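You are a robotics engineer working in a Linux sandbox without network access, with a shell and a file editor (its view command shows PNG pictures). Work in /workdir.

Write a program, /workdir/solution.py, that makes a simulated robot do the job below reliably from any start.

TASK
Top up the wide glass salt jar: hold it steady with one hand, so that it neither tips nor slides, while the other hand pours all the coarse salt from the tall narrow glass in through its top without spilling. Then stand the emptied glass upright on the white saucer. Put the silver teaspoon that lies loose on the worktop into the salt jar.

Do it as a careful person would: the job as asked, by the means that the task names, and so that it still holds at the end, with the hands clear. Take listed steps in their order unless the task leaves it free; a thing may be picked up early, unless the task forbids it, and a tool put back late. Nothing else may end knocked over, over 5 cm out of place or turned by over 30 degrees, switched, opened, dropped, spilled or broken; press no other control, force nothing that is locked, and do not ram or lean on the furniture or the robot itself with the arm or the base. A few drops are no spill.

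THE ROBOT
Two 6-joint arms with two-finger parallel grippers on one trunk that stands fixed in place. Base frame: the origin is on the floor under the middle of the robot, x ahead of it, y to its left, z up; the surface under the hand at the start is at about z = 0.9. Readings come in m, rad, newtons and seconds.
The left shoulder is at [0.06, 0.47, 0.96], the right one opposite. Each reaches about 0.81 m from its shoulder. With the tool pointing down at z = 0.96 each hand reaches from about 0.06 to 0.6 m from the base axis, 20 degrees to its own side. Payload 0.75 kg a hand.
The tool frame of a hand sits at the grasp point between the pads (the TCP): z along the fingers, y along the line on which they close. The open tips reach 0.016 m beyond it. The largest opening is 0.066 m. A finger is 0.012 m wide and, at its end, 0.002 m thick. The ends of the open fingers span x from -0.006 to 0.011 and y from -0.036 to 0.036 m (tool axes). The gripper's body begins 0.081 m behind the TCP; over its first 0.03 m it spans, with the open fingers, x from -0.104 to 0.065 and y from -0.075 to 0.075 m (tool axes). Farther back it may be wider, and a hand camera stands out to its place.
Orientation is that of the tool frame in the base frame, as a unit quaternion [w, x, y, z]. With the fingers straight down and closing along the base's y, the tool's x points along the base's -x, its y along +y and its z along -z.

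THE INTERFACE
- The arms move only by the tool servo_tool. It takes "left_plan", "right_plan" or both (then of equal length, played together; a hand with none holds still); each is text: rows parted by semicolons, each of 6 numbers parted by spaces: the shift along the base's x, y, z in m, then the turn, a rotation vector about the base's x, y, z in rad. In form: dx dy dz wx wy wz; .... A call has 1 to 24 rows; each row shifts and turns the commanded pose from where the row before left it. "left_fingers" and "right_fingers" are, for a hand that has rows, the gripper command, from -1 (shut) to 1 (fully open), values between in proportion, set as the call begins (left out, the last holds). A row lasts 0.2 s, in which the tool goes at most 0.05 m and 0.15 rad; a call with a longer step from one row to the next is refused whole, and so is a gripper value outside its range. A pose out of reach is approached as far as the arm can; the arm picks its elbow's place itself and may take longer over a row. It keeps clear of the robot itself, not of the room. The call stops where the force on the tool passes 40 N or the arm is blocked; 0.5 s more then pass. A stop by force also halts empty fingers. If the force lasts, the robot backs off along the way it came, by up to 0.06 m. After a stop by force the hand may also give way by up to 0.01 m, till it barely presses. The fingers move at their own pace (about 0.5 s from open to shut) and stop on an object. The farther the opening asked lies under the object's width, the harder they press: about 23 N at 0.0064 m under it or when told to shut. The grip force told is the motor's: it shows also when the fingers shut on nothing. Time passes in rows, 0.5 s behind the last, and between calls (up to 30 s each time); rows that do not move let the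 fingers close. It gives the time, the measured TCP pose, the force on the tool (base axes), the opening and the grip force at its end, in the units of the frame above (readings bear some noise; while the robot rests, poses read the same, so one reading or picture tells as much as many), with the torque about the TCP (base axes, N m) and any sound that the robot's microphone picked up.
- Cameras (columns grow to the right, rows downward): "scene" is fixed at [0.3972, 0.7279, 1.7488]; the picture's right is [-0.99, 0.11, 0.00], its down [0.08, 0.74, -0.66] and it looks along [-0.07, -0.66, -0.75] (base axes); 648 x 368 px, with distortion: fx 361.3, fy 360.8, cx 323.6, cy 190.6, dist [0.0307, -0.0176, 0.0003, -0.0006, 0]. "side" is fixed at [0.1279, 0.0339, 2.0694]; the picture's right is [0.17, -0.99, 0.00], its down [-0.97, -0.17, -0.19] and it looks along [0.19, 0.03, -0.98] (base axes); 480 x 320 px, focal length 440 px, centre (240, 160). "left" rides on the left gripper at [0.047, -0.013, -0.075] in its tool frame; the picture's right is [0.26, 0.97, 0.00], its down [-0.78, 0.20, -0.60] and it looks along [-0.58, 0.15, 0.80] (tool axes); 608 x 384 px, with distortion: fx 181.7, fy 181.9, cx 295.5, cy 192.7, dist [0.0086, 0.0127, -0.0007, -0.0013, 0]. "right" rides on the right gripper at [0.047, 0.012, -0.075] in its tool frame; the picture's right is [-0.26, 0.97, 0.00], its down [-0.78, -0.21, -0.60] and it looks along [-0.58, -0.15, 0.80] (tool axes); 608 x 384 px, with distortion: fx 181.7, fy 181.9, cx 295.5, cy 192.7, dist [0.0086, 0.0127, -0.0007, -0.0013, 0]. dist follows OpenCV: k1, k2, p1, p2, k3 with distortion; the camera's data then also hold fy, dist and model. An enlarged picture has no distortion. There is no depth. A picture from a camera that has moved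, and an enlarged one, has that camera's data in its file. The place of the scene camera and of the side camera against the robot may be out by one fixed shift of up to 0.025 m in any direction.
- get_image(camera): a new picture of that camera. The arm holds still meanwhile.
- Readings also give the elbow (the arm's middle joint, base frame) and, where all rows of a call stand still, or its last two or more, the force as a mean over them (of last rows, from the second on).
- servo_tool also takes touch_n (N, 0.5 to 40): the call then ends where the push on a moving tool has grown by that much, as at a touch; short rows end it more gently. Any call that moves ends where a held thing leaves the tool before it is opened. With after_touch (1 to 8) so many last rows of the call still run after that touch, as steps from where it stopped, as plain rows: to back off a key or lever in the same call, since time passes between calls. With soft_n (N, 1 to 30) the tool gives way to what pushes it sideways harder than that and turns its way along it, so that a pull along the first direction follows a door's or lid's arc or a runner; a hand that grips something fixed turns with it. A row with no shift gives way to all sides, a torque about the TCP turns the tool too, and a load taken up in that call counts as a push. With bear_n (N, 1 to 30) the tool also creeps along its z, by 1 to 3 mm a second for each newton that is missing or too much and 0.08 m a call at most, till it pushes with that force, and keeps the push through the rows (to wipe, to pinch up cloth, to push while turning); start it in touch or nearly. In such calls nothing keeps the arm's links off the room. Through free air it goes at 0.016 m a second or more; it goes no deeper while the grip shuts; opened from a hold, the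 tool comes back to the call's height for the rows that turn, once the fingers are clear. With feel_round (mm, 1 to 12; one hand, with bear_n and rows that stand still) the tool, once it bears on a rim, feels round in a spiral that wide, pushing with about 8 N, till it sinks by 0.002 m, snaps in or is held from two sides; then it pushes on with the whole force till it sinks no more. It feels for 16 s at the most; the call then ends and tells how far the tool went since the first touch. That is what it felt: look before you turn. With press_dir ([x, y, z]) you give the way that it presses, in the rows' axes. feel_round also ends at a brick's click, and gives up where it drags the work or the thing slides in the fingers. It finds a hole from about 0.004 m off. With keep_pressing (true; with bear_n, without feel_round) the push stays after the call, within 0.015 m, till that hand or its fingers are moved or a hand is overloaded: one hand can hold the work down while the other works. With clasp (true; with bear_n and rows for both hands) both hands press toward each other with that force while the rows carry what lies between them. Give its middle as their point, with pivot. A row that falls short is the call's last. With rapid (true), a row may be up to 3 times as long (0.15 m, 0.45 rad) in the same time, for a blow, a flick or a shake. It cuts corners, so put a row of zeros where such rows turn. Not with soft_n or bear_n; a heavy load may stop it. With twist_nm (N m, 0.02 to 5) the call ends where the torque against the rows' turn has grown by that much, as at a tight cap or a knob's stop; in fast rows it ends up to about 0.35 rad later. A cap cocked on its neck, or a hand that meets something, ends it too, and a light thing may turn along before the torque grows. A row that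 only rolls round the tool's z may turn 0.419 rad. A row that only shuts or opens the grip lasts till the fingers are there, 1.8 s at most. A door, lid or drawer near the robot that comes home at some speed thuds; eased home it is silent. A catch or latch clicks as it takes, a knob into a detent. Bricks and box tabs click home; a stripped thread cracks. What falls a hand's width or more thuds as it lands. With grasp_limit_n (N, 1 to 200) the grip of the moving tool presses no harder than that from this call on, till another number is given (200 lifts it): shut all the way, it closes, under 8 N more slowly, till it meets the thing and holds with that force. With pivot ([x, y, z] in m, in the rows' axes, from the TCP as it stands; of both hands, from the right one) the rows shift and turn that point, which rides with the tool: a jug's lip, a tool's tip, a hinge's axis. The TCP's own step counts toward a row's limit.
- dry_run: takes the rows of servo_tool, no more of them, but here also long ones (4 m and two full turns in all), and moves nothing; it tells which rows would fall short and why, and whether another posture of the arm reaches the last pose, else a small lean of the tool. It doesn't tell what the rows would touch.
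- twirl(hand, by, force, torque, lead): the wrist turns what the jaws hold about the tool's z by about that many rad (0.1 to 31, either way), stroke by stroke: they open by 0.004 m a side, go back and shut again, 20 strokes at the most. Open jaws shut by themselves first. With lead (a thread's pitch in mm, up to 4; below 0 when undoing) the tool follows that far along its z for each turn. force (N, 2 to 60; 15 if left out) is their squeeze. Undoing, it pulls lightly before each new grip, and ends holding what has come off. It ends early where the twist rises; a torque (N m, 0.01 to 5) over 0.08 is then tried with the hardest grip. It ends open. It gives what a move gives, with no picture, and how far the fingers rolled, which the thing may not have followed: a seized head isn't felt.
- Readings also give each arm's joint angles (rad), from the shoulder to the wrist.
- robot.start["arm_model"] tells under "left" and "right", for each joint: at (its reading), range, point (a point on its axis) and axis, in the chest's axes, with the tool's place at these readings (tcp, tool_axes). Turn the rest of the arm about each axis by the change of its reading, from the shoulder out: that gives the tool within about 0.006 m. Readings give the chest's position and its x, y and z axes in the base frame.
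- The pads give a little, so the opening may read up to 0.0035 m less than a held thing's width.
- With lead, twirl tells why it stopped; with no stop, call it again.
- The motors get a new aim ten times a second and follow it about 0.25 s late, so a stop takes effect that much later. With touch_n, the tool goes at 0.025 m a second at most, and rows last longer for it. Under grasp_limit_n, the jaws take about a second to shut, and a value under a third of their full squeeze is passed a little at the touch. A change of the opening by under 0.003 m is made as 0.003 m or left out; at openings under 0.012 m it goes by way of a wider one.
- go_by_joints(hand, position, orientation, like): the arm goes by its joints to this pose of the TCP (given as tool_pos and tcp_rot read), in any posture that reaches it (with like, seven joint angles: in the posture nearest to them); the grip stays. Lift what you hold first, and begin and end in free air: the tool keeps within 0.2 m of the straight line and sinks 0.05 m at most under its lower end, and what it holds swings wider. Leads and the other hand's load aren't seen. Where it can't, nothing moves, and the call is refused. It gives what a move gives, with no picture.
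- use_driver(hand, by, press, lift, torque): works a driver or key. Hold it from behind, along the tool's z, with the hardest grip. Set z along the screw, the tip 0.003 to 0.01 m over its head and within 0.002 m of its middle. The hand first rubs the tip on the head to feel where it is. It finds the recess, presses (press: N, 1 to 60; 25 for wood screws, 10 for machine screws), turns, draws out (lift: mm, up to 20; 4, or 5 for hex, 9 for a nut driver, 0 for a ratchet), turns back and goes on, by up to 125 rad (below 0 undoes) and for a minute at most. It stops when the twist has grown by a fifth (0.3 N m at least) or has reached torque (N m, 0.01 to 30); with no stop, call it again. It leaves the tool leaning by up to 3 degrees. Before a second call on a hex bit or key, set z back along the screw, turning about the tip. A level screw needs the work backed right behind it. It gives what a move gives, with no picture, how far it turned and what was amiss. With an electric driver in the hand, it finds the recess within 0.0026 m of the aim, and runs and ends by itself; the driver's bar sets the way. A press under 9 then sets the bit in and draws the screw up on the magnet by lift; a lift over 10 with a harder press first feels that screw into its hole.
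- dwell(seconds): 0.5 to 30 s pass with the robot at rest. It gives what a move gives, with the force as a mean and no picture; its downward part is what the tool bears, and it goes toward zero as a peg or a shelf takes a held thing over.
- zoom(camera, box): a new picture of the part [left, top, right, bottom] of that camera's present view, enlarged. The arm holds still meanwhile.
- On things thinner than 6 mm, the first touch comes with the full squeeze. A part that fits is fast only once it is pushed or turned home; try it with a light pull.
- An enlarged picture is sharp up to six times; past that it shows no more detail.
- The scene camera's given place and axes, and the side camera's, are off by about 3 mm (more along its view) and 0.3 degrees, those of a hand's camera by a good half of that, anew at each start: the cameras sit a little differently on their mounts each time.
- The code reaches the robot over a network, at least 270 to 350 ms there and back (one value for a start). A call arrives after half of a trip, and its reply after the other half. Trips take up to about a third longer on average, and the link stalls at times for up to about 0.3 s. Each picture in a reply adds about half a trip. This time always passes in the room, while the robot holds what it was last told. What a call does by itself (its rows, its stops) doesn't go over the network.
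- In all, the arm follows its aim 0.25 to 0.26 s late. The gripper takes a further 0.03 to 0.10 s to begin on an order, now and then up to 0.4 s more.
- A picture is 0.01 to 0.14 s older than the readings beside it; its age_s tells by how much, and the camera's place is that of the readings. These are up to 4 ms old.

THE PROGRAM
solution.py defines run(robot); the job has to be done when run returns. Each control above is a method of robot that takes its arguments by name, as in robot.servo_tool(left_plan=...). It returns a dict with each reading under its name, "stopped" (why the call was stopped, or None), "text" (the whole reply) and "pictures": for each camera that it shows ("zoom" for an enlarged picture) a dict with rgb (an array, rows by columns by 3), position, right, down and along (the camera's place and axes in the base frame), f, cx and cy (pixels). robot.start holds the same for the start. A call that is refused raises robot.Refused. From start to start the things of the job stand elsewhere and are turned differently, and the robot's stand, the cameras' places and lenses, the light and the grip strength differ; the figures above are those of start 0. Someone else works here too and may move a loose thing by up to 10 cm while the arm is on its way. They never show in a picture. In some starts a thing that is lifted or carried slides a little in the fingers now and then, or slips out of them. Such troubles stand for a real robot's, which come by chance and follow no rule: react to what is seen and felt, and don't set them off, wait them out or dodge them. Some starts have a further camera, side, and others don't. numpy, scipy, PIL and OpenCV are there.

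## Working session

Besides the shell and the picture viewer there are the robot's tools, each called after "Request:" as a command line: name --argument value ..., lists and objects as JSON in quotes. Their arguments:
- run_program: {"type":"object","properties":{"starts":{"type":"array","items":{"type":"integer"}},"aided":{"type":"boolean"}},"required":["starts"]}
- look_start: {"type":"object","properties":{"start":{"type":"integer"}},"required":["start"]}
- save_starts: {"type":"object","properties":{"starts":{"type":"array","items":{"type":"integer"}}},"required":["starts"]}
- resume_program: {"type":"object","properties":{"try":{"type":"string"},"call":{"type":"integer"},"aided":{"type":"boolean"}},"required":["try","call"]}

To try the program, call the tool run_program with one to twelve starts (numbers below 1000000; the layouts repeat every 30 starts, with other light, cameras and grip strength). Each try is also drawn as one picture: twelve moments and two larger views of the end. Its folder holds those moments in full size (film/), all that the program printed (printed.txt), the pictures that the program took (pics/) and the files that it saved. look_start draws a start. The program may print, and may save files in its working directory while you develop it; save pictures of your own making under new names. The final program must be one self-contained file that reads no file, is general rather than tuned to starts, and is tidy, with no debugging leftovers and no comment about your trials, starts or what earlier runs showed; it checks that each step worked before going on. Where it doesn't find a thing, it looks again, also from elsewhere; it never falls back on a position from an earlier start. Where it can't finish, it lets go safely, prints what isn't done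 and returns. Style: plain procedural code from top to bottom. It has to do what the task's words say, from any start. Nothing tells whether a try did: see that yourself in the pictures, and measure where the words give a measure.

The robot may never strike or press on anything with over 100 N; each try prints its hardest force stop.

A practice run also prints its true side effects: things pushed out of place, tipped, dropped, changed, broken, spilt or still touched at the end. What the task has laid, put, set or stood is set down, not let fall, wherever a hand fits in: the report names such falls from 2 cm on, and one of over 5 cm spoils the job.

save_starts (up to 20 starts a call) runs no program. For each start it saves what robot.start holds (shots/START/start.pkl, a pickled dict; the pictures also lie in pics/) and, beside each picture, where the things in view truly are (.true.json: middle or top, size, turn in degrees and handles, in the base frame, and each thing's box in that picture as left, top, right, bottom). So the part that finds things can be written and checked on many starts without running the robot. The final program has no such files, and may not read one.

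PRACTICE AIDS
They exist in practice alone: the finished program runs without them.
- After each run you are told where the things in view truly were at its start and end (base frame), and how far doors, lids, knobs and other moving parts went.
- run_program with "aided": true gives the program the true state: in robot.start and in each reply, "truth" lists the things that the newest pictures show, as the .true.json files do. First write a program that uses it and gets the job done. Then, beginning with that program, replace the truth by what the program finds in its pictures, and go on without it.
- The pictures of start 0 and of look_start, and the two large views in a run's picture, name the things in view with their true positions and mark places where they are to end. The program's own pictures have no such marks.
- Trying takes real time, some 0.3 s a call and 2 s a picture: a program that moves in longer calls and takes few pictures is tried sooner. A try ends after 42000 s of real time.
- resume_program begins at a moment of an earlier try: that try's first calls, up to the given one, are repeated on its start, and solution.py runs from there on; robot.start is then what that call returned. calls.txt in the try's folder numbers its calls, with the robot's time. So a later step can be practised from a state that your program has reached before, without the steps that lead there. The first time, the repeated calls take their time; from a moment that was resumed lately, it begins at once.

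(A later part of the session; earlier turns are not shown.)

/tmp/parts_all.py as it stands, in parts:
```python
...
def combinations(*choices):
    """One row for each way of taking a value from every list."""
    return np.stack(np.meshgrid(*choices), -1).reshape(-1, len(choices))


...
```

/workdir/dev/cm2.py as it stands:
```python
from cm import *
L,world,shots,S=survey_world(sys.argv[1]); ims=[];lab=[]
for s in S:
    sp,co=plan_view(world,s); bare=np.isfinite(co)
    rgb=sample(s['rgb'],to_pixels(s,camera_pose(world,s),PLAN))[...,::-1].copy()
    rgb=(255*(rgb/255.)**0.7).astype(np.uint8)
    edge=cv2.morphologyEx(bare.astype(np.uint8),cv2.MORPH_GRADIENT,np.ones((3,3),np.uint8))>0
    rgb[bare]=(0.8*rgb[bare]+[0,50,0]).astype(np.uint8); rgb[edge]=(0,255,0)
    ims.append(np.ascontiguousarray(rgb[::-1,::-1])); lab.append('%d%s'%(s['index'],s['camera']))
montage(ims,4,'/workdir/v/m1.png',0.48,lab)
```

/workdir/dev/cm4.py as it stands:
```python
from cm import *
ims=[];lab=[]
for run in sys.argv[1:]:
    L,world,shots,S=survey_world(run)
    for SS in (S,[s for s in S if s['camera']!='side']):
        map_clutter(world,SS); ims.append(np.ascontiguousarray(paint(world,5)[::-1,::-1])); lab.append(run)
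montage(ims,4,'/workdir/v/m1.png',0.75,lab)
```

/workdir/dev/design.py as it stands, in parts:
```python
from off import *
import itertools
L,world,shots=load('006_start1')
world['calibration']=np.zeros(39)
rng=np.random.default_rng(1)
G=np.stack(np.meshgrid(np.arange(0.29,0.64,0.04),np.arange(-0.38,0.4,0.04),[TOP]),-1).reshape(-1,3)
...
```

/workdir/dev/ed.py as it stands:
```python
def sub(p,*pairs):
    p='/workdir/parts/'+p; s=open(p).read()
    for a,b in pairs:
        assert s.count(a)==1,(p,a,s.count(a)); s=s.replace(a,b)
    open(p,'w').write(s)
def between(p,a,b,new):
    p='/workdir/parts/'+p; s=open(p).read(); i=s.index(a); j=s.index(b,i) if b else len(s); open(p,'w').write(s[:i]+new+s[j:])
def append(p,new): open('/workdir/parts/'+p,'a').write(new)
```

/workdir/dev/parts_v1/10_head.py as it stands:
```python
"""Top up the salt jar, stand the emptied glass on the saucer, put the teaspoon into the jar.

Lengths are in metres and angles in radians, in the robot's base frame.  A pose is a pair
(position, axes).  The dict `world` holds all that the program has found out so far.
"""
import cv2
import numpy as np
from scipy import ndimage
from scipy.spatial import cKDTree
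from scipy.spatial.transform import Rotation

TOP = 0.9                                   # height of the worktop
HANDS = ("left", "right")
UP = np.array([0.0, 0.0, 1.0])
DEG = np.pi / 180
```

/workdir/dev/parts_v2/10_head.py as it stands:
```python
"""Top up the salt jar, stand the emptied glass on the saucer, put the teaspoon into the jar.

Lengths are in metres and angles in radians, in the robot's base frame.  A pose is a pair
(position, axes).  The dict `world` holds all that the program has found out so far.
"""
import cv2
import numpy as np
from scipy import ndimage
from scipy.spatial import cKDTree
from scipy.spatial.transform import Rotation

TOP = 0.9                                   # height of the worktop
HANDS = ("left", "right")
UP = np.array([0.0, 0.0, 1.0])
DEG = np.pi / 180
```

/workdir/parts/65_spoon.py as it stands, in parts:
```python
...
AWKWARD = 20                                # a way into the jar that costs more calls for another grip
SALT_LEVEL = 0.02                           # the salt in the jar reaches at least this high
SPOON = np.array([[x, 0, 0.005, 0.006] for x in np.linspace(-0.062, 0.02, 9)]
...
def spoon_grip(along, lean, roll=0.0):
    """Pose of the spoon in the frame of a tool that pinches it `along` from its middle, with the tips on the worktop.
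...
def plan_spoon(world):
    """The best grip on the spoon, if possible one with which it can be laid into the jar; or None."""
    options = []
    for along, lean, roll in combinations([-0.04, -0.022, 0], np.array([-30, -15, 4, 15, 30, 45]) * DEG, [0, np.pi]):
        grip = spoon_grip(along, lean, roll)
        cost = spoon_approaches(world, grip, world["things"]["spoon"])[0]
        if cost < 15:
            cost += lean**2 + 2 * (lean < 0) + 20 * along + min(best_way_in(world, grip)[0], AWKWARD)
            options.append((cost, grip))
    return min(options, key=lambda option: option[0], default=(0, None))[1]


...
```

Request:
resume_program --try "023_start0" --call 146 --aided true

```text
start 0: the program ran to its end; ended at 664 s after 244 calls; force stops 0; side effects: none; picture: runs/027_start0/film.png
truly, at the start (base frame, m): salt jar middle [0.339, 0.022, 0.959], turned -59.0 degrees; beer glass middle [0.536, -0.022, 0.963], turned -98.0 degrees; saucer middle [0.522, -0.162, 0.907], turned -23.0 degrees; long teaspoon middle [0.554, 0.359, 0.904], turned -125.0 degrees; washer start button middle [0.25, 0.434, 0.776], slid to -0.0 (shut 0.0, open 0.002); washer spin speed button middle [0.25, 0.528, 0.776], slid to -0.0 (shut 0.0, open 0.002); washer extra rinse button middle [0.25, 0.562, 0.776], slid to -0.0 (shut 0.0, open 0.002); washer temperature button middle [0.25, 0.596, 0.776], slid to -0.0 (shut 0.0, open 0.002); saucepan middle [0.501, -0.752, 0.967], turned 75.0 degrees; washer programme dial middle [0.242, 0.691, 0.793], turned to 0.0 degrees (shut 0.0, open 270.0)
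truly, at the end (base frame, m): salt jar middle [0.341, 0.024, 0.959], turned -61.0 degrees; beer glass middle [0.524, -0.163, 0.969], turned -136.0 degrees; saucer middle [0.522, -0.162, 0.907], turned -23.0 degrees; long teaspoon middle [0.344, 0.022, 0.975], turned 79.0 degrees; dishwasher power button middle [0.288, 0.163, 0.783], slid to -0.0 (shut 0.0, open 0.002); dishwasher half load button middle [0.288, -0.211, 0.783], slid to -0.0 (shut 0.0, open 0.002); dishwasher eco button middle [0.288, 0.119, 0.783], slid to -0.0 (shut 0.0, open 0.002); dishwasher delay button middle [0.288, -0.174, 0.783], slid to -0.0 (shut 0.0, open 0.002); dishwasher auto button middle [0.288, 0.087, 0.783], slid to -0.0 (shut 0.0, open 0.002); dishwasher start button middle [0.288, -0.309, 0.783], slid to -0.0 (shut 0.0, open 0.002); dishwasher intensive button middle [0.288, 0.055, 0.783], slid to -0.0 (shut 0.0, open 0.002); dishwasher quick button middle [0.288, 0.023, 0.783], slid to -0.0 (shut 0.0, open 0.002)
truly, parts that move: washer start button slides from 0 (shut) to 2 (open) mm: -0 at the start, -0 to -0 on the way, -0 at the end; washer spin speed button slides from 0 (shut) to 2 (open) mm: -0 at the start, -0 to -0 on the way, -0 at the end; washer extra rinse button slides from 0 (shut) to 2 (open) mm: -0 at the start, -0 to -0 on the way, -0 at the end; washer temperature button slides from 0 (shut) to 2 (open) mm: -0 at the start, -0 to -0 on the way, -0 at the end; washer programme dial turns from 0 (shut) to 270 (open) degrees: 0 at the start, 0 to 0 on the way, 0 at the end; tongs arm turns from 0 (shut) to 18 (open) degrees: 0.2 at the start, 0.2 to 0.2 on the way, 0.2 at the end; dishwasher start button slides from 0 (shut) to 2 (open) mm: -0 at the start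, -0 to -0 on the way, -0 at the end; dishwasher delay button slides from 0 (shut) to 2 (open) mm: -0 at the start, -0 to -0 on the way, -0 at the end
-0.04 -30 True 0.0028 [0.493, 0.378, 0.959] 90 -131.0
  down True
-0.04 -15 True 0.0026 [0.491, 0.374, 0.966] 89 -131.0
  down True
-0.022 -30 True 0.0092 [0.493, 0.378, 0.958] 2 -133.0
  down True
-0.022 -15 True 0.01 [0.492, 0.371, 0.957] 8 -134.0
  down True
0 -15 True 0.008 [0.489, 0.366, 0.957] 0 -132.0
  down True
-0.04 -30 True 0.0028 [0.489, 0.367, 0.958] 91 -132.0
  down True
-0.04 -15 True 0.0028 [0.491, 0.366, 0.964] 90 -131.0
  down True
True
```

```bash
cd /workdir/dev; python3 - <<'E'
from ed import *
sub('65_spoon.py',('''    for along, lean, roll in combinations([-0.04, -0.022, 0], np.array([-30, -15, 4, 15, 30, 45]) * DEG, [0, np.pi]):
        grip = spoon_grip(along, lean, roll)
''','''    for (along, lean), roll in itertools.product(SPOON_GRIPS, (0, np.pi)):
        grip = spoon_grip(along, lean, roll)
'''),
('''SALT_LEVEL = 0.02 ''','''# Where along the spoon the fingers pinch, and their lean.  Leaning away from the bowl, they would turn its wide end over.
SPOON_GRIPS = [(along, lean * DEG) for along in (-0.04, -0.022, 0) for lean in (-30, -15, 4, 15, 30, 45)
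               if lean > 0 or along > -0.03]
SALT_LEVEL = 0.02 '''))
sub('10_head.py',('import cv2\n','import itertools\n\nimport cv2\n'))
E
sed -n 1,70p ../parts/65_spoon.py; python3 fake.py 0 8 19 20 21; cd ..; ./build.sh
```

```text
# ---------------------------------------------------------------- planning the spoon's way

SPOON_OPENING = 0.03
AWKWARD = 20                                # a way into the jar that costs more calls for another grip
# Where along the spoon the fingers pinch, and their lean.  Leaning away from the bowl, they would turn its wide end over.
SPOON_GRIPS = [(along, lean * DEG) for along in (-0.04, -0.022, 0) for lean in (-30, -15, 4, 15, 30, 45)
               if lean > 0 or along > -0.03]
SALT_LEVEL = 0.02                           # the salt in the jar reaches at least this high
SPOON = np.array([[x, 0, 0.005, 0.006] for x in np.linspace(-0.062, 0.02, 9)]
                 + [[0.036, 0, 0.005, 0.011], [0.047, 0, 0.005, 0.014], [0.057, 0, 0.005, 0.011]])


def spoon_grip(along, lean, roll=0.0):
    """Pose of the spoon in the frame of a tool that pinches it `along` from its middle, with the tips on the worktop.

    Fingers that lean toward the bowl grip best: they reach lowest where the tapering handle is widest.
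    """
    axes = tool_axes(0.0, np.pi / 2 - lean, roll)
    tips = np.array([[-0.006, 0, 0.016], [0.011, 0, 0.016]]) @ axes.T
    position = [along, 0, 0] - tips[tips[:, 2].argmin()]
    return -position @ axes, axes.T


def spoon_balls(grip):
    return np.c_[carry_points(grip, SPOON[:, :3]), SPOON[:, 3]]


def spoon_in_jar(jar, floor, heading, slope, twist):
    """Poses of the spoon with its bowl's tip on a level inside the jar, close to the wall."""
    axes = about(2, heading) @ about(1, slope) @ about(0, twist)
    tip = jar + 0.04 * heading_vector(heading) + floor[:, None] * UP
    return tip - axes @ [SPOON_LENGTH / 2, 0, 0.004], axes


def best_way_in(world, grip):
    """The best way to lay the gripped spoon on the salt: its cost, and the tool's pose over the jar and in it."""
    floor, heading, slope, twist = combinations(SALT_LEVEL + np.array([0, 0.012, 0.03]), np.arange(24) * 15 * DEG,
                                                np.array([35, 45, 55, 65]) * DEG, np.arange(-2, 3) * 20 * DEG).T
    position, axes = tool_for(grip, *spoon_in_jar(world["things"]["jar"][0], floor, heading, slope, twist))
    line = position + np.linspace(0, JAR_HEIGHT + 0.025 - floor, 5)[..., None] * UP
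    cost = effort(world, "left", inverse(world["arm"]["left"], line, axes), 0.02, load=spoon_balls(grip)).max(0)
    cost += 4 * (slope - 35 * DEG) + twist**2 + 200 * (floor - SALT_LEVEL)
    best = cost.argmin()
    return cost[best], (line[-1, best], axes[best]), (position[best], axes[best])


def spoon_approaches(world, grip, pose, margin=0.012):
    """Cost of the left hand's way down to a spoon that lies at each pose."""
    position, axes = tool_for(grip, *pose)
    joints = inverse(world["arm"]["left"], position + np.array([0, 0.03, 0.06])[:, None, None] * UP, axes)
    cost = effort(world, "left", joints, SPOON_OPENING, margin, touching=["worktop"]).max(0)
    return cost + misgiving(world, "left", joints[0])


def plan_spoon(world):
    """The best grip on the spoon, if possible one with which it can be laid into the jar; or None."""
    options = []
    for (along, lean), roll in itertools.product(SPOON_GRIPS, (0, np.pi)):
        grip = spoon_grip(along, lean, roll)
        cost = spoon_approaches(world, grip, world["things"]["spoon"])[0]
        if cost < 15:
            cost += lean**2 + 2 * (lean < 0) + 20 * along + min(best_way_in(world, grip)[0], AWKWARD)
            options.append((cost, grip))
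    return min(options, key=lambda option: option[0], default=(0, None))[1]


def plan_spoon_rest(world):
    """The tool pose that lays the gripped spoon down in the open, where it is easy to take again."""
0 OK  rows 569 gap 0 take_spoo tilt 11 thL 0.91 thR 1.37 | g6 h38 p18 way[30, -1, 13, 14] sp a-24 p105 in9 16s
8 OK  rows 591 gap 7 lay_spoon tilt 12 thL 0.92 thR 1.29 | g5 h15 p24 way[30, -1, 13, 14] sp a-24 p105 in9 16s
19 OK  rows 673 gap 6 lay_spoon tilt 10 thL 0.37 thR 0.62 | g17 h15 p12 way[105, 1, 0, 26] sp a-30 p86 in11 13s
20 OK  rows 597 gap 8 tip_glass tilt 2 thL 0.90 thR 0.73 | g4 h-15 p24 way[38, -1, 7, 14] sp a-12 p86 in7 18s
21 OK  rows 554 gap 6 take_spoo tilt 3 thL 0.81 thR 1.21 | g4 h0 p24 way[15, -1, 13, 14] sp a-17 p86 in7 17s
1736 solution.py
```

Request:
run_program --starts '[17,18,20,22,24,25,26,28,29,30,38]' --aided true

```text
start 17: the program ran to its end; ended at 415 s after 182 calls; force stops 0; side effects: none; picture: runs/028_start17/film.png
truly, at the start (base frame, m): salt jar middle [0.39, 0.001, 0.959], turned 25.0 degrees; beer glass middle [0.656, -0.241, 0.963], turned 132.0 degrees; saucer middle [0.457, -0.388, 0.907], turned 71.0 degrees; long teaspoon middle [0.371, 0.208, 0.904], turned 54.0 degrees; washer extra rinse button middle [0.25, 0.462, 0.776], slid to -0.0 (shut 0.0, open 0.002); washer temperature button middle [0.25, 0.496, 0.776], slid to -0.0 (shut 0.0, open 0.002); washer spin speed button middle [0.25, 0.428, 0.776], slid to -0.0 (shut 0.0, open 0.002); washer programme dial middle [0.242, 0.59, 0.793], turned to 0.0 degrees (shut 0.0, open 270.0); washer start button middle [0.25, 0.333, 0.776], slid to -0.0 (shut 0.0, open 0.002)
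truly, at the end (base frame, m): salt jar middle [0.39, 0.0, 0.959], turned 26.0 degrees; beer glass middle [0.46, -0.388, 0.969], turned 95.0 degrees; saucer middle [0.457, -0.388, 0.907], turned 71.0 degrees; long teaspoon middle [0.395, -0.006, 0.98], turned 109.0 degrees; dishwasher quick button middle [0.288, -0.077, 0.783], slid to -0.0 (shut 0.0, open 0.002); dishwasher power button middle [0.288, 0.063, 0.783], slid to -0.0 (shut 0.0, open 0.002); dishwasher intensive button middle [0.288, -0.045, 0.783], slid to -0.0 (shut 0.0, open 0.002); dishwasher eco button middle [0.288, 0.019, 0.783], slid to -0.0 (shut 0.0, open 0.002); dishwasher auto button middle [0.288, -0.013, 0.783], slid to -0.0 (shut 0.0, open 0.002)
truly, parts that move: washer extra rinse button slides from 0 (shut) to 2 (open) mm: -0 at the start, -0 to -0 on the way, -0 at the end; washer temperature button slides from 0 (shut) to 2 (open) mm: -0 at the start, -0 to -0 on the way, -0 at the end; washer spin speed button slides from 0 (shut) to 2 (open) mm: -0 at the start, -0 to -0 on the way, -0 at the end; washer programme dial turns from 0 (shut) to 270 (open) degrees: 0 at the start, 0 to 0 on the way, 0 at the end; washer start button slides from 0 (shut) to 2 (open) mm: -0 at the start, -0 to -0 on the way, -0 at the end; dishwasher power button slides from 0 (shut) to 2 (open) mm: -0 at the start, -0 to -0 on the way, -0 at the end; dishwasher eco button slides from 0 (shut) to 2 (open) mm: -0 at the start, -0 to -0 on the way, -0 at the end; dishwasher auto button slides from 0 (shut) to 2 (open) mm: -0 at the start, -0 to -0 on the way, -0 at the end
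Done: the salt is in the jar, the glass on the saucer and the teaspoon in the jar.

start 18: the program ran to its end; ended at 436 s after 191 calls; force stops 0; side effects: none; picture: runs/028_start18/film.png
truly, at the start (base frame, m): salt jar middle [0.481, -0.024, 0.959], turned 30.0 degrees; beer glass middle [0.488, -0.211, 0.963], turned 52.0 degrees; saucer middle [0.335, -0.305, 0.907], turned 89.0 degrees; long teaspoon middle [0.462, 0.225, 0.904], turned 73.0 degrees; dishwasher start button middle [0.238, -0.359, 0.783], slid to -0.0 (shut 0.0, open 0.002); washer programme dial middle [0.192, 0.641, 0.793], turned to 0.0 degrees (shut 0.0, open 270.0); slotted turner middle [0.635, -0.475, 0.951], turned -49.0 degrees; dishwasher half load button middle [0.238, -0.261, 0.783], slid to -0.0 (shut 0.0, open 0.002); saucepan middle [0.451, -0.802, 0.967], turned 75.0 degrees
truly, at the end (base frame, m): salt jar middle [0.483, -0.025, 0.959], turned 32.0 degrees; beer glass middle [0.34, -0.308, 0.969], turned 24.0 degrees; saucer middle [0.335, -0.305, 0.907], turned 89.0 degrees; long teaspoon middle [0.503, -0.037, 0.98], turned 139.0 degrees; dishwasher delay button middle [0.238, -0.224, 0.783], slid to -0.0 (shut 0.0, open 0.002); dishwasher power button middle [0.238, 0.113, 0.783], slid to -0.0 (shut 0.0, open 0.002); dishwasher start button middle [0.238, -0.359, 0.783], slid to -0.0 (shut 0.0, open 0.002); dishwasher eco button middle [0.238, 0.069, 0.783], slid to -0.0 (shut 0.0, open 0.002); dishwasher quick button middle [0.238, -0.027, 0.783], slid to -0.0 (shut 0.0, open 0.002); dishwasher auto button middle [0.238, 0.037, 0.783], slid to -0.0 (shut 0.0, open 0.002); dishwasher intensive button middle [0.238, 0.005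, 0.783], slid to -0.0 (shut 0.0, open 0.002)
truly, parts that move: dishwasher start button slides from 0 (shut) to 2 (open) mm: -0 at the start, -0 to -0 on the way, -0 at the end; washer programme dial turns from 0 (shut) to 270 (open) degrees: 0 at the start, 0 to 0 on the way, 0 at the end; dishwasher half load button slides from 0 (shut) to 2 (open) mm: -0 at the start, -0 to -0 on the way, -0 at the end; dishwasher power button slides from 0 (shut) to 2 (open) mm: -0 at the start, -0 to -0 on the way, -0 at the end; dishwasher eco button slides from 0 (shut) to 2 (open) mm: -0 at the start, -0 to -0 on the way, -0 at the end; dishwasher auto button slides from 0 (shut) to 2 (open) mm: -0 at the start, -0 to -0 on the way, -0 at the end; dishwasher intensive button slides from 0 (shut) to 2 (open) mm: -0 at the start, -0 to -0 on the way, -0 at the end; dishwasher quick button slides from 0 (shut) to 2 (open) mm: -0 at the start, -0 to -0 on the way, -0 at the end
  [257] close_look spoon -> False
  [258] take_spoon -> False
  [259] put_spoon -> False
Done: the salt is in the jar, the glass on the saucer and the teaspoon in the jar.

start 20: the program ran to its end; ended at 415 s after 184 calls; force stops 0; side effects: none; picture: runs/028_start20/film.png
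truly, at the start (base frame, m): salt jar middle [0.389, 0.175, 0.959], turned -33.0 degrees; beer glass middle [0.472, -0.084, 0.963], turned -27.0 degrees; saucer middle [0.317, -0.139, 0.907], turned -158.0 degrees; long teaspoon middle [0.532, 0.287, 0.904], turned -92.0 degrees; saucepan middle [0.451, -0.752, 0.967], turned 75.0 degrees; slotted turner middle [0.635, -0.425, 0.951], turned -49.0 degrees; washer programme dial middle [0.192, 0.691, 0.793], turned to 0.0 degrees (shut 0.0, open 270.0)
truly, at the end (base frame, m): salt jar middle [0.39, 0.174, 0.959], turned -32.0 degrees; beer glass middle [0.317, -0.141, 0.969], turned -34.0 degrees; saucer middle [0.317, -0.139, 0.907], turned -158.0 degrees; long teaspoon middle [0.394, 0.172, 0.975], turned -146.0 degrees; dishwasher half load button middle [0.238, -0.211, 0.783], slid to -0.0 (shut 0.0, open 0.002); dishwasher delay button middle [0.238, -0.174, 0.783], slid to -0.0 (shut 0.0, open 0.002); dishwasher start button middle [0.238, -0.309, 0.783], slid to -0.0 (shut 0.0, open 0.002); dishwasher eco button middle [0.238, 0.119, 0.783], slid to -0.0 (shut 0.0, open 0.002); dishwasher auto button middle [0.238, 0.087, 0.783], slid to -0.0 (shut 0.0, open 0.002); dishwasher intensive button middle [0.238, 0.055, 0.783], slid to -0.0 (shut 0.0, open 0.002); dishwasher quick button middle [0.238, 0.023, 0.783], slid to -0.0 (shut 0.0, open 0.002); washer start button middle [0.2, 0.434, 0.776], slid to -0.0 (shut 0.0, open 0.002)
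truly, parts that move: washer programme dial turns from 0 (shut) to 270 (open) degrees: 0 at the start, 0 to 0 on the way, 0 at the end; tongs arm turns from 0 (shut) to 18 (open) degrees: 0.2 at the start, 0.2 to 0.2 on the way, 0.2 at the end; washer start button slides from 0 (shut) to 2 (open) mm: -0 at the start, -0 to -0 on the way, -0 at the end; washer spin speed button slides from 0 (shut) to 2 (open) mm: -0 at the start, -0 to -0 on the way, -0 at the end; dishwasher power button slides from 0 (shut) to 2 (open) mm: -0 at the start, -0 to -0 on the way, -0 at the end; washer extra rinse button slides from 0 (shut) to 2 (open) mm: -0 at the start, -0 to -0 on the way, -0 at the end; dishwasher eco button slides from 0 (shut) to 2 (open) mm: -0 at the start, -0 to -0 on the way, -0 at the end; washer temperature button slides from 0 (shut) to 2 (open) mm: -0 at the start, -0 to -0 on the way, -0 at the end
Done: the salt is in the jar, the glass on the saucer and the teaspoon in the jar.

start 22: the program ran to its end; ended at 407 s after 179 calls; force stops 0; side effects: none; picture: runs/028_start22/film.png
truly, at the start (base frame, m): salt jar middle [0.496, 0.042, 0.959], turned 94.0 degrees; beer glass middle [0.536, -0.183, 0.963], turned -58.0 degrees; saucer middle [0.37, -0.267, 0.907], turned -90.0 degrees; long teaspoon middle [0.462, 0.244, 0.904], turned 56.0 degrees; washer spin speed button middle [0.25, 0.478, 0.776], slid to -0.0 (shut 0.0, open 0.002); washer extra rinse button middle [0.25, 0.512, 0.776], slid to -0.0 (shut 0.0, open 0.002); washer temperature button middle [0.25, 0.546, 0.776], slid to -0.0 (shut 0.0, open 0.002); washer start button middle [0.25, 0.384, 0.776], slid to -0.0 (shut 0.0, open 0.002); washer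 programme dial middle [0.242, 0.641, 0.793], turned to 0.0 degrees (shut 0.0, open 270.0)
truly, at the end (base frame, m): salt jar middle [0.495, 0.043, 0.959], turned 93.0 degrees; beer glass middle [0.374, -0.27, 0.969], turned -69.0 degrees; saucer middle [0.37, -0.267, 0.907], turned -90.0 degrees; long teaspoon middle [0.498, 0.045, 0.969], turned 121.0 degrees; dishwasher delay button middle [0.288, -0.224, 0.783], slid to -0.0 (shut 0.0, open 0.002); dishwasher half load button middle [0.288, -0.261, 0.783], slid to -0.0 (shut 0.0, open 0.002); dishwasher power button middle [0.288, 0.113, 0.783], slid to -0.0 (shut 0.0, open 0.002); dishwasher eco button middle [0.288, 0.069, 0.783], slid to -0.0 (shut 0.0, open 0.002); dishwasher auto button middle [0.288, 0.037, 0.783], slid to -0.0 (shut 0.0, open 0.002); dishwasher quick button middle [0.288, -0.027, 0.783], slid to -0.0 (shut 0.0, open 0.002); dishwasher intensive button middle [0.288, 0.005, 0.783], slid to -0.0 (shut 0.0, open 0.002)
truly, parts that move: washer spin speed button slides from 0 (shut) to 2 (open) mm: -0 at the start, -0 to -0 on the way, -0 at the end; washer extra rinse button slides from 0 (shut) to 2 (open) mm: -0 at the start, -0 to -0 on the way, -0 at the end; washer temperature button slides from 0 (shut) to 2 (open) mm: -0 at the start, -0 to -0 on the way, -0 at the end; washer start button slides from 0 (shut) to 2 (open) mm: -0 at the start, -0 to -0 on the way, -0 at the end; washer programme dial turns from 0 (shut) to 270 (open) degrees: 0 at the start, 0 to 0 on the way, 0 at the end; dishwasher eco button slides from 0 (shut) to 2 (open) mm: -0 at the start, -0 to -0 on the way, -0 at the end; dishwasher auto button slides from 0 (shut) to 2 (open) mm: -0 at the start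, -0 to -0 on the way, -0 at the end; dishwasher power button slides from 0 (shut) to 2 (open) mm: -0 at the start, -0 to -0 on the way, -0 at the end
Done: the salt is in the jar, the glass on the saucer and the teaspoon in the jar.

start 24: the program ran to its end; ended at 424 s after 183 calls; force stops 0; side effects: none; picture: runs/028_start24/film.png
truly, at the start (base frame, m): salt jar middle [0.494, 0.055, 0.959], turned -59.0 degrees; beer glass middle [0.596, -0.246, 0.963], turned -131.0 degrees; saucer middle [0.339, -0.338, 0.907], turned 113.0 degrees; long teaspoon middle [0.387, 0.262, 0.904], turned 52.0 degrees; washer extra rinse button middle [0.25, 0.462, 0.776], slid to -0.0 (shut 0.0, open 0.002); washer temperature button middle [0.25, 0.496, 0.776], slid to -0.0 (shut 0.0, open 0.002); washer spin speed button middle [0.25, 0.428, 0.776], slid to -0.0 (shut 0.0, open 0.002); washer programme dial middle [0.242, 0.59, 0.793], turned to 0.0 degrees (shut 0.0, open 270.0); washer start button middle [0.25, 0.333, 0.776], slid to -0.0 (shut 0.0, open 0.002)
truly, at the end (base frame, m): salt jar middle [0.494, 0.056, 0.959], turned -60.0 degrees; beer glass middle [0.34, -0.339, 0.969], turned -167.0 degrees; saucer middle [0.339, -0.338, 0.907], turned 113.0 degrees; long teaspoon middle [0.502, 0.051, 0.983], turned 126.0 degrees; dishwasher quick button middle [0.288, -0.077, 0.783], slid to -0.0 (shut 0.0, open 0.002); dishwasher power button middle [0.288, 0.063, 0.783], slid to -0.0 (shut 0.0, open 0.002); dishwasher intensive button middle [0.288, -0.045, 0.783], slid to -0.0 (shut 0.0, open 0.002); dishwasher eco button middle [0.288, 0.019, 0.783], slid to -0.0 (shut 0.0, open 0.002); dishwasher auto button middle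 [0.288, -0.013, 0.783], slid to -0.0 (shut 0.0, open 0.002)
truly, parts that move: washer extra rinse button slides from 0 (shut) to 2 (open) mm: -0 at the start, -0 to -0 on the way, -0 at the end; washer temperature button slides from 0 (shut) to 2 (open) mm: -0 at the start, -0 to -0 on the way, -0 at the end; washer spin speed button slides from 0 (shut) to 2 (open) mm: -0 at the start, -0 to -0 on the way, -0 at the end; washer programme dial turns from 0 (shut) to 270 (open) degrees: 0 at the start, 0 to 0 on the way, 0 at the end; washer start button slides from 0 (shut) to 2 (open) mm: -0 at the start, -0 to -0 on the way, -0 at the end; dishwasher power button slides from 0 (shut) to 2 (open) mm: -0 at the start, -0 to -0 on the way, -0 at the end; dishwasher eco button slides from 0 (shut) to 2 (open) mm: -0 at the start, -0 to -0 on the way, -0 at the end; dishwasher auto button slides from 0 (shut) to 2 (open) mm: -0 at the start, -0 to -0 on the way, -0 at the end
Done: the salt is in the jar, the glass on the saucer and the teaspoon in the jar.

start 25: the program ran to its end; ended at 466 s after 198 calls; force stops 0; side effects: none; picture: runs/028_start25/film.png
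truly, at the start (base frame, m): salt jar middle [0.388, 0.067, 0.959], turned -142.0 degrees; beer glass middle [0.514, -0.168, 0.963], turned 5.0 degrees; saucer middle [0.315, -0.156, 0.907], turned -169.0 degrees; long teaspoon middle [0.465, 0.267, 0.904], turned 67.0 degrees; oven function knob middle [0.262, -0.623, 0.8], turned to 0.0 degrees (shut 0.0, open 180.0); dishwasher start button middle [0.238, -0.359, 0.783], slid to -0.0 (shut 0.0, open 0.002); washer programme dial middle [0.192, 0.641, 0.793], turned to 0.0 degrees (shut 0.0, open 270.0); oven temperature knob middle [0.262, -0.693, 0.8], turned to 0.0 degrees (shut 0.0, open 275.0); slotted turner middle [0.635, -0.475, 0.951], turned -49.0 degrees; dishwasher half load button middle [0.238, -0.261, 0.783], slid to -0.0 (shut 0.0, open 0.002); saucepan middle [0.451, -0.802, 0.967], turned 75.0 degrees
truly, at the end (base frame, m): salt jar middle [0.388, 0.063, 0.959], turned -139.0 degrees; beer glass middle [0.315, -0.155, 0.969], turned 2.0 degrees; saucer middle [0.315, -0.156, 0.907], turned -169.0 degrees; long teaspoon middle [0.465, 0.267, 0.904], turned 67.0 degrees; dishwasher delay button middle [0.238, -0.224, 0.783], slid to -0.0 (shut 0.0, open 0.002); dishwasher half load button middle [0.238, -0.261, 0.783], slid to -0.0 (shut 0.0, open 0.002); dishwasher power button middle [0.238, 0.113, 0.783], slid to -0.0 (shut 0.0, open 0.002); dishwasher eco button middle [0.238, 0.069, 0.783], slid to -0.0 (shut 0.0, open 0.002); dishwasher start button middle [0.238, -0.359, 0.783], slid to -0.0 (shut 0.0, open 0.002); washer start button middle [0.2, 0.384, 0.776], slid to -0.0 (shut 0.0, open 0.002); dishwasher auto button middle [0.238, 0.037, 0.783], slid to -0.0 (shut 0.0, open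 0.002); dishwasher quick button middle [0.238, -0.027, 0.783], slid to -0.0 (shut 0.0, open 0.002); dishwasher intensive button middle [0.238, 0.005, 0.783], slid to -0.0 (shut 0.0, open 0.002); washer spin speed button middle [0.2, 0.478, 0.776], slid to -0.0 (shut 0.0, open 0.002); washer extra rinse button middle [0.2, 0.512, 0.776], slid to -0.0 (shut 0.0, open 0.002)
truly, parts that move: oven function knob turns from 0 (shut) to 180 (open) degrees: 0 at the start, 0 to 0 on the way, 0 at the end; dishwasher start button slides from 0 (shut) to 2 (open) mm: -0 at the start, -0 to -0 on the way, -0 at the end; washer programme dial turns from 0 (shut) to 270 (open) degrees: 0 at the start, 0 to 0 on the way, 0 at the end; oven temperature knob turns from 0 (shut) to 275 (open) degrees: 0 at the start, 0 to 0 on the way, 0 at the end; dishwasher half load button slides from 0 (shut) to 2 (open) mm: -0 at the start, -0 to -0 on the way, -0 at the end; dishwasher power button slides from 0 (shut) to 2 (open) mm: -0 at the start, -0 to -0 on the way, -0 at the end; dishwasher eco button slides from 0 (shut) to 2 (open) mm: -0 at the start, -0 to -0 on the way, -0 at the end; dishwasher auto button slides from 0 (shut) to 2 (open) mm: -0 at the start, -0 to -0 on the way, -0 at the end
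  [233] plan_spoon -> False
  [234] take_spoon -> False
  [235] put_spoon -> False
  [241] plan_spoon -> False
  [242] take_spoon -> False
  [243] put_spoon -> False
  [249] plan_spoon -> False
  [250] take_spoon -> False
  [251] put_spoon -> False
  [285] plan_spoon -> False
  [286] take_spoon -> False
  [287] put_spoon -> False
  [293] plan_spoon -> False
  [294] take_spoon -> False
  [295] put_spoon -> False
  [301] plan_spoon -> False
  [302] take_spoon -> False
  [303] put_spoon -> False
  [337] plan_spoon -> False
  [338] take_spoon -> False
  [339] put_spoon -> False
Not done: put the teaspoon into the jar

start 26: the program ran to its end; ended at 416 s after 185 calls; force stops 0; side effects: none; picture: runs/028_start26/film.png
truly, at the start (base frame, m): salt jar middle [0.303, 0.055, 0.959], turned -164.0 degrees; beer glass middle [0.52, -0.081, 0.963], turned 44.0 degrees; saucer middle [0.321, -0.35, 0.907], turned 65.0 degrees; long teaspoon middle [0.446, 0.305, 0.904], turned 134.0 degrees; washer programme dial middle [0.192, 0.641, 0.793], turned to 0.0 degrees (shut 0.0, open 270.0); slotted turner middle [0.635, -0.475, 0.951], turned -49.0 degrees; saucepan middle [0.451, -0.802, 0.967], turned 75.0 degrees
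truly, at the end (base frame, m): salt jar middle [0.307, 0.054, 0.959], turned -161.0 degrees; beer glass middle [0.323, -0.351, 0.969], turned -16.0 degrees; saucer middle [0.321, -0.35, 0.907], turned 65.0 degrees; long teaspoon middle [0.3, 0.047, 0.974], turned 53.0 degrees; dishwasher delay button middle [0.238, -0.224, 0.783], slid to -0.0 (shut 0.0, open 0.002); dishwasher power button middle [0.238, 0.113, 0.783], slid to -0.0 (shut 0.0, open 0.002); dishwasher eco button middle [0.238, 0.069, 0.783], slid to -0.0 (shut 0.0, open 0.002); dishwasher auto button middle [0.238, 0.037, 0.783], slid to -0.0 (shut 0.0, open 0.002); dishwasher quick button middle [0.238, -0.027, 0.783], slid to -0.0 (shut 0.0, open 0.002); dishwasher intensive button middle [0.238, 0.005, 0.783], slid to -0.0 (shut 0.0, open 0.002)
truly, parts that move: washer programme dial turns from 0 (shut) to 270 (open) degrees: 0 at the start, 0 to 0 on the way, 0 at the end; tongs arm turns from 0 (shut) to 18 (open) degrees: 0.2 at the start, 0.2 to 0.2 on the way, 0.2 at the end; washer start button slides from 0 (shut) to 2 (open) mm: -0 at the start, -0 to -0 on the way, -0 at the end; washer spin speed button slides from 0 (shut) to 2 (open) mm: -0 at the start, -0 to -0 on the way, -0 at the end; washer extra rinse button slides from 0 (shut) to 2 (open) mm: -0 at the start, -0 to -0 on the way, -0 at the end; washer temperature button slides from 0 (shut) to 2 (open) mm: -0 at the start, -0 to -0 on the way, -0 at the end; tongs lock ring slides from 0 (shut) to 6 (open) mm: 0 at the start, 0 to 0 on the way, 0 at the end; dishwasher delay button slides from 0 (shut) to 2 (open) mm: -0 at the start, -0 to -0 on the way, -0 at the end
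Done: the salt is in the jar, the glass on the saucer and the teaspoon in the jar.

start 28: the program ran to its end; ended at 506 s after 222 calls; force stops 0; side effects: none; picture: runs/028_start28/film.png
truly, at the start (base frame, m): salt jar middle [0.48, -0.012, 0.959], turned -62.0 degrees; beer glass middle [0.592, -0.146, 0.963], turned 169.0 degrees; saucer middle [0.32, -0.316, 0.907], turned -23.0 degrees; long teaspoon middle [0.33, 0.255, 0.904], turned 128.0 degrees; saucepan middle [0.451, -0.752, 0.967], turned 75.0 degrees; slotted turner middle [0.635, -0.425, 0.951], turned -49.0 degrees; washer programme dial middle [0.192, 0.691, 0.793], turned to 0.0 degrees (shut 0.0, open 270.0)
truly, at the end (base frame, m): salt jar middle [0.481, -0.012, 0.959], turned -61.0 degrees; beer glass middle [0.321, -0.318, 0.969], turned 105.0 degrees; saucer middle [0.32, -0.316, 0.907], turned -23.0 degrees; long teaspoon middle [0.49, -0.016, 0.978], turned 140.0 degrees; dishwasher half load button middle [0.238, -0.211, 0.783], slid to -0.0 (shut 0.0, open 0.002); dishwasher delay button middle [0.238, -0.174, 0.783], slid to -0.0 (shut 0.0, open 0.002); dishwasher eco button middle [0.238, 0.119, 0.783], slid to -0.0 (shut 0.0, open 0.002); dishwasher auto button middle [0.238, 0.087, 0.783], slid to -0.0 (shut 0.0, open 0.002); dishwasher intensive button middle [0.238, 0.055, 0.783], slid to -0.0 (shut 0.0, open 0.002); dishwasher quick button middle [0.238, 0.023, 0.783], slid to -0.0 (shut 0.0, open 0.002)
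truly, parts that move: washer programme dial turns from 0 (shut) to 270 (open) degrees: 0 at the start, 0 to 0 on the way, 0 at the end; tongs arm turns from 0 (shut) to 18 (open) degrees: 0.2 at the start, 0.2 to 0.2 on the way, 0.2 at the end; washer start button slides from 0 (shut) to 2 (open) mm: -0 at the start, -0 to -0 on the way, -0 at the end; washer spin speed button slides from 0 (shut) to 2 (open) mm: -0 at the start, -0 to -0 on the way, -0 at the end; washer extra rinse button slides from 0 (shut) to 2 (open) mm: -0 at the start, -0 to -0 on the way, -0 at the end; washer temperature button slides from 0 (shut) to 2 (open) mm: -0 at the start, -0 to -0 on the way, -0 at the end; dishwasher start button slides from 0 (shut) to 2 (open) mm: -0 at the start, -0 to -0 on the way, -0 at the end; tongs lock ring slides from 0 (shut) to 6 (open) mm: 0 at the start, 0 to 0 on the way, 0 at the end
  [266] STOP stopped in row 5 (left hand): the held thing left the tool; the commanded pose is now the measured one time: 379.9 left_tool_pos: [0.3977, 0.1686, 1.0074] left_tcp_rot: [0.028, 0.49, 0.87, 0.037] left_co
  [267] follow left -> False
  [268] travel left -> False
  [269] put_spoon -> False
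Done: the salt is in the jar, the glass on the saucer and the teaspoon in the jar.

start 29: the program ran to its end; ended at 415 s after 182 calls; force stops 0; side effects: none; picture: runs/028_start29/film.png
truly, at the start (base frame, m): salt jar middle [0.518, 0.081, 0.959], turned 162.0 degrees; beer glass middle [0.483, -0.235, 0.963], turned -44.0 degrees; saucer middle [0.295, -0.22, 0.907], turned -160.0 degrees; long teaspoon middle [0.536, 0.244, 0.904], turned 8.0 degrees; washer programme dial middle [0.192, 0.641, 0.793], turned to 0.0 degrees (shut 0.0, open 270.0); slotted turner middle [0.635, -0.475, 0.951], turned -49.0 degrees; dishwasher half load button middle [0.238, -0.261, 0.783], slid to -0.0 (shut 0.0, open 0.002); saucepan middle [0.451, -0.802, 0.967], turned 75.0 degrees
truly, at the end (base frame, m): salt jar middle [0.519, 0.082, 0.959], turned 162.0 degrees; beer glass middle [0.296, -0.222, 0.969], turned -44.0 degrees; saucer middle [0.295, -0.22, 0.907], turned -160.0 degrees; long teaspoon middle [0.521, 0.082, 0.977], turned 161.0 degrees; dishwasher delay button middle [0.238, -0.224, 0.783], slid to -0.0 (shut 0.0, open 0.002); dishwasher half load button middle [0.238, -0.261, 0.783], slid to -0.0 (shut 0.0, open 0.002); dishwasher power button middle [0.238, 0.113, 0.783], slid to -0.0 (shut 0.0, open 0.002); dishwasher eco button middle [0.238, 0.069, 0.783], slid to -0.0 (shut 0.0, open 0.002); dishwasher auto button middle [0.238, 0.037, 0.783], slid to -0.0 (shut 0.0, open 0.002); dishwasher quick button middle [0.238, -0.027, 0.783], slid to -0.0 (shut 0.0, open 0.002); dishwasher intensive button middle [0.238, 0.005, 0.783], slid to -0.0 (shut 0.0, open 0.002)
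truly, parts that move: washer programme dial turns from 0 (shut) to 270 (open) degrees: 0 at the start, 0 to 0 on the way, 0 at the end; dishwasher half load button slides from 0 (shut) to 2 (open) mm: -0 at the start, -0 to -0 on the way, -0 at the end; dishwasher delay button slides from 0 (shut) to 2 (open) mm: -0 at the start, -0 to -0 on the way, -0 at the end; tongs arm turns from 0 (shut) to 18 (open) degrees: 0.2 at the start, 0.2 to 0.2 on the way, 0.2 at the end; washer start button slides from 0 (shut) to 2 (open) mm: -0 at the start, -0 to -0 on the way, -0 at the end; washer spin speed button slides from 0 (shut) to 2 (open) mm: -0 at the start, -0 to -0 on the way, -0 at the end; washer extra rinse button slides from 0 (shut) to 2 (open) mm: -0 at the start, -0 to -0 on the way, -0 at the end; washer temperature button slides from 0 (shut) to 2 (open) mm: -0 at the start, -0 to -0 on the way, -0 at the end
Done: the salt is in the jar, the glass on the saucer and the teaspoon in the jar.

start 30: the program ran to its end; ended at 405 s after 183 calls; force stops 0; side effects: none; picture: runs/028_start30/film.png
truly, at the start (base frame, m): salt jar middle [0.339, 0.022, 0.959], turned -59.0 degrees; beer glass middle [0.536, -0.022, 0.963], turned -98.0 degrees; saucer middle [0.522, -0.162, 0.907], turned -23.0 degrees; long teaspoon middle [0.554, 0.359, 0.904], turned -125.0 degrees; washer start button middle [0.25, 0.434, 0.776], slid to -0.0 (shut 0.0, open 0.002); washer spin speed button middle [0.25, 0.528, 0.776], slid to -0.0 (shut 0.0, open 0.002); washer extra rinse button middle [0.25, 0.562, 0.776], slid to -0.0 (shut 0.0, open 0.002); washer temperature button middle [0.25, 0.596, 0.776], slid to -0.0 (shut 0.0, open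 0.002); saucepan middle [0.501, -0.752, 0.967], turned 75.0 degrees; washer programme dial middle [0.242, 0.691, 0.793], turned to 0.0 degrees (shut 0.0, open 270.0)
truly, at the end (base frame, m): salt jar middle [0.341, 0.021, 0.959], turned -59.0 degrees; beer glass middle [0.522, -0.162, 0.969], turned -137.0 degrees; saucer middle [0.522, -0.162, 0.907], turned -23.0 degrees; long teaspoon middle [0.343, 0.017, 0.974], turned 75.0 degrees; dishwasher power button middle [0.288, 0.163, 0.783], slid to -0.0 (shut 0.0, open 0.002); dishwasher half load button middle [0.288, -0.211, 0.783], slid to -0.0 (shut 0.0, open 0.002); dishwasher delay button middle [0.288, -0.174, 0.783], slid to -0.0 (shut 0.0, open 0.002); dishwasher eco button middle [0.288, 0.119, 0.783], slid to -0.0 (shut 0.0, open 0.002); dishwasher auto button middle [0.288, 0.087, 0.783], slid to -0.0 (shut 0.0, open 0.002); dishwasher intensive button middle [0.288, 0.055, 0.783], slid to -0.0 (shut 0.0, open 0.002); dishwasher quick button middle [0.288, 0.023, 0.783], slid to -0.0 (shut 0.0, open 0.002)
truly, parts that move: washer start button slides from 0 (shut) to 2 (open) mm: -0 at the start, -0 to -0 on the way, -0 at the end; washer spin speed button slides from 0 (shut) to 2 (open) mm: -0 at the start, -0 to -0 on the way, -0 at the end; washer extra rinse button slides from 0 (shut) to 2 (open) mm: -0 at the start, -0 to -0 on the way, -0 at the end; washer temperature button slides from 0 (shut) to 2 (open) mm: -0 at the start, -0 to -0 on the way, -0 at the end; washer programme dial turns from 0 (shut) to 270 (open) degrees: 0 at the start, 0 to 0 on the way, 0 at the end; dishwasher auto button slides from 0 (shut) to 2 (open) mm: -0 at the start, -0 to -0 on the way, -0 at the end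; dishwasher intensive button slides from 0 (shut) to 2 (open) mm: -0 at the start, -0 to -0 on the way, -0 at the end; dishwasher eco button slides from 0 (shut) to 2 (open) mm: -0 at the start, -0 to -0 on the way, -0 at the end
Done: the salt is in the jar, the glass on the saucer and the teaspoon in the jar.

start 38: the program ran to its end; ended at 420 s after 185 calls; force stops 0; side effects: none; picture: runs/028_start38/film.png
truly, at the start (base frame, m): salt jar middle [0.29, -0.038, 0.959], turned 62.0 degrees; beer glass middle [0.571, -0.082, 0.963], turned -111.0 degrees; saucer middle [0.403, -0.299, 0.907], turned 117.0 degrees; long teaspoon middle [0.424, 0.35, 0.904], turned -122.0 degrees; washer spin speed button middle [0.2, 0.478, 0.776], slid to -0.0 (shut 0.0, open 0.002); washer extra rinse button middle [0.2, 0.512, 0.776], slid to -0.0 (shut 0.0, open 0.002); washer start button middle [0.2, 0.384, 0.776], slid to -0.0 (shut 0.0, open 0.002); washer programme dial middle [0.192, 0.641, 0.793], turned to 0.0 degrees (shut 0.0, open 270.0); slotted turner middle [0.635, -0.475, 0.951], turned -49.0 degrees; dishwasher half load button middle [0.238, -0.261, 0.783], slid to -0.0 (shut 0.0, open 0.002); saucepan middle [0.451, -0.802, 0.967], turned 75.0 degrees
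truly, at the end (base frame, m): salt jar middle [0.291, -0.038, 0.959], turned 63.0 degrees; beer glass middle [0.404, -0.297, 0.969], turned -145.0 degrees; saucer middle [0.403, -0.299, 0.907], turned 117.0 degrees; long teaspoon middle [0.304, -0.042, 0.992], turned 168.0 degrees; dishwasher delay button middle [0.238, -0.224, 0.783], slid to -0.0 (shut 0.0, open 0.002); dishwasher half load button middle [0.238, -0.261, 0.783], slid to -0.0 (shut 0.0, open 0.002); dishwasher power button middle [0.238, 0.113, 0.783], slid to -0.0 (shut 0.0, open 0.002); dishwasher eco button middle [0.238, 0.069, 0.783], slid to -0.0 (shut 0.0, open 0.002); washer start button middle [0.2, 0.384, 0.776], slid to -0.0 (shut 0.0, open 0.002); dishwasher auto button middle [0.238, 0.037, 0.783], slid to -0.0 (shut 0.0, open 0.002); dishwasher quick button middle [0.238, -0.027, 0.783], slid to -0.0 (shut 0.0, open 0.002); dishwasher intensive button middle [0.238, 0.005, 0.783], slid to -0.0 (shut 0.0, open 0.002)
truly, parts that move: washer spin speed button slides from 0 (shut) to 2 (open) mm: -0 at the start, -0 to -0 on the way, -0 at the end; washer extra rinse button slides from 0 (shut) to 2 (open) mm: -0 at the start, -0 to -0 on the way, -0 at the end; washer start button slides from 0 (shut) to 2 (open) mm: -0 at the start, -0 to -0 on the way, -0 at the end; washer programme dial turns from 0 (shut) to 270 (open) degrees: 0 at the start, 0 to 0 on the way, 0 at the end; dishwasher half load button slides from 0 (shut) to 2 (open) mm: -0 at the start, -0 to -0 on the way, -0 at the end; dishwasher power button slides from 0 (shut) to 2 (open) mm: -0 at the start, -0 to -0 on the way, -0 at the end; dishwasher eco button slides from 0 (shut) to 2 (open) mm: -0 at the start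, -0 to -0 on the way, -0 at the end; dishwasher auto button slides from 0 (shut) to 2 (open) mm: -0 at the start, -0 to -0 on the way, -0 at the end
Done: the salt is in the jar, the glass on the saucer and the teaspoon in the jar.
```

```bash
cd /workdir/dev; python3 cm4.py 028_start25 028_start17 028_start18 028_start20 028_start22 028_start24 028_start26 028_start28 028_start29 028_start38; cp ../v/m1.png ../v/m2.png; python3 cm2.py 028_start25
```

```text
(no output)
```

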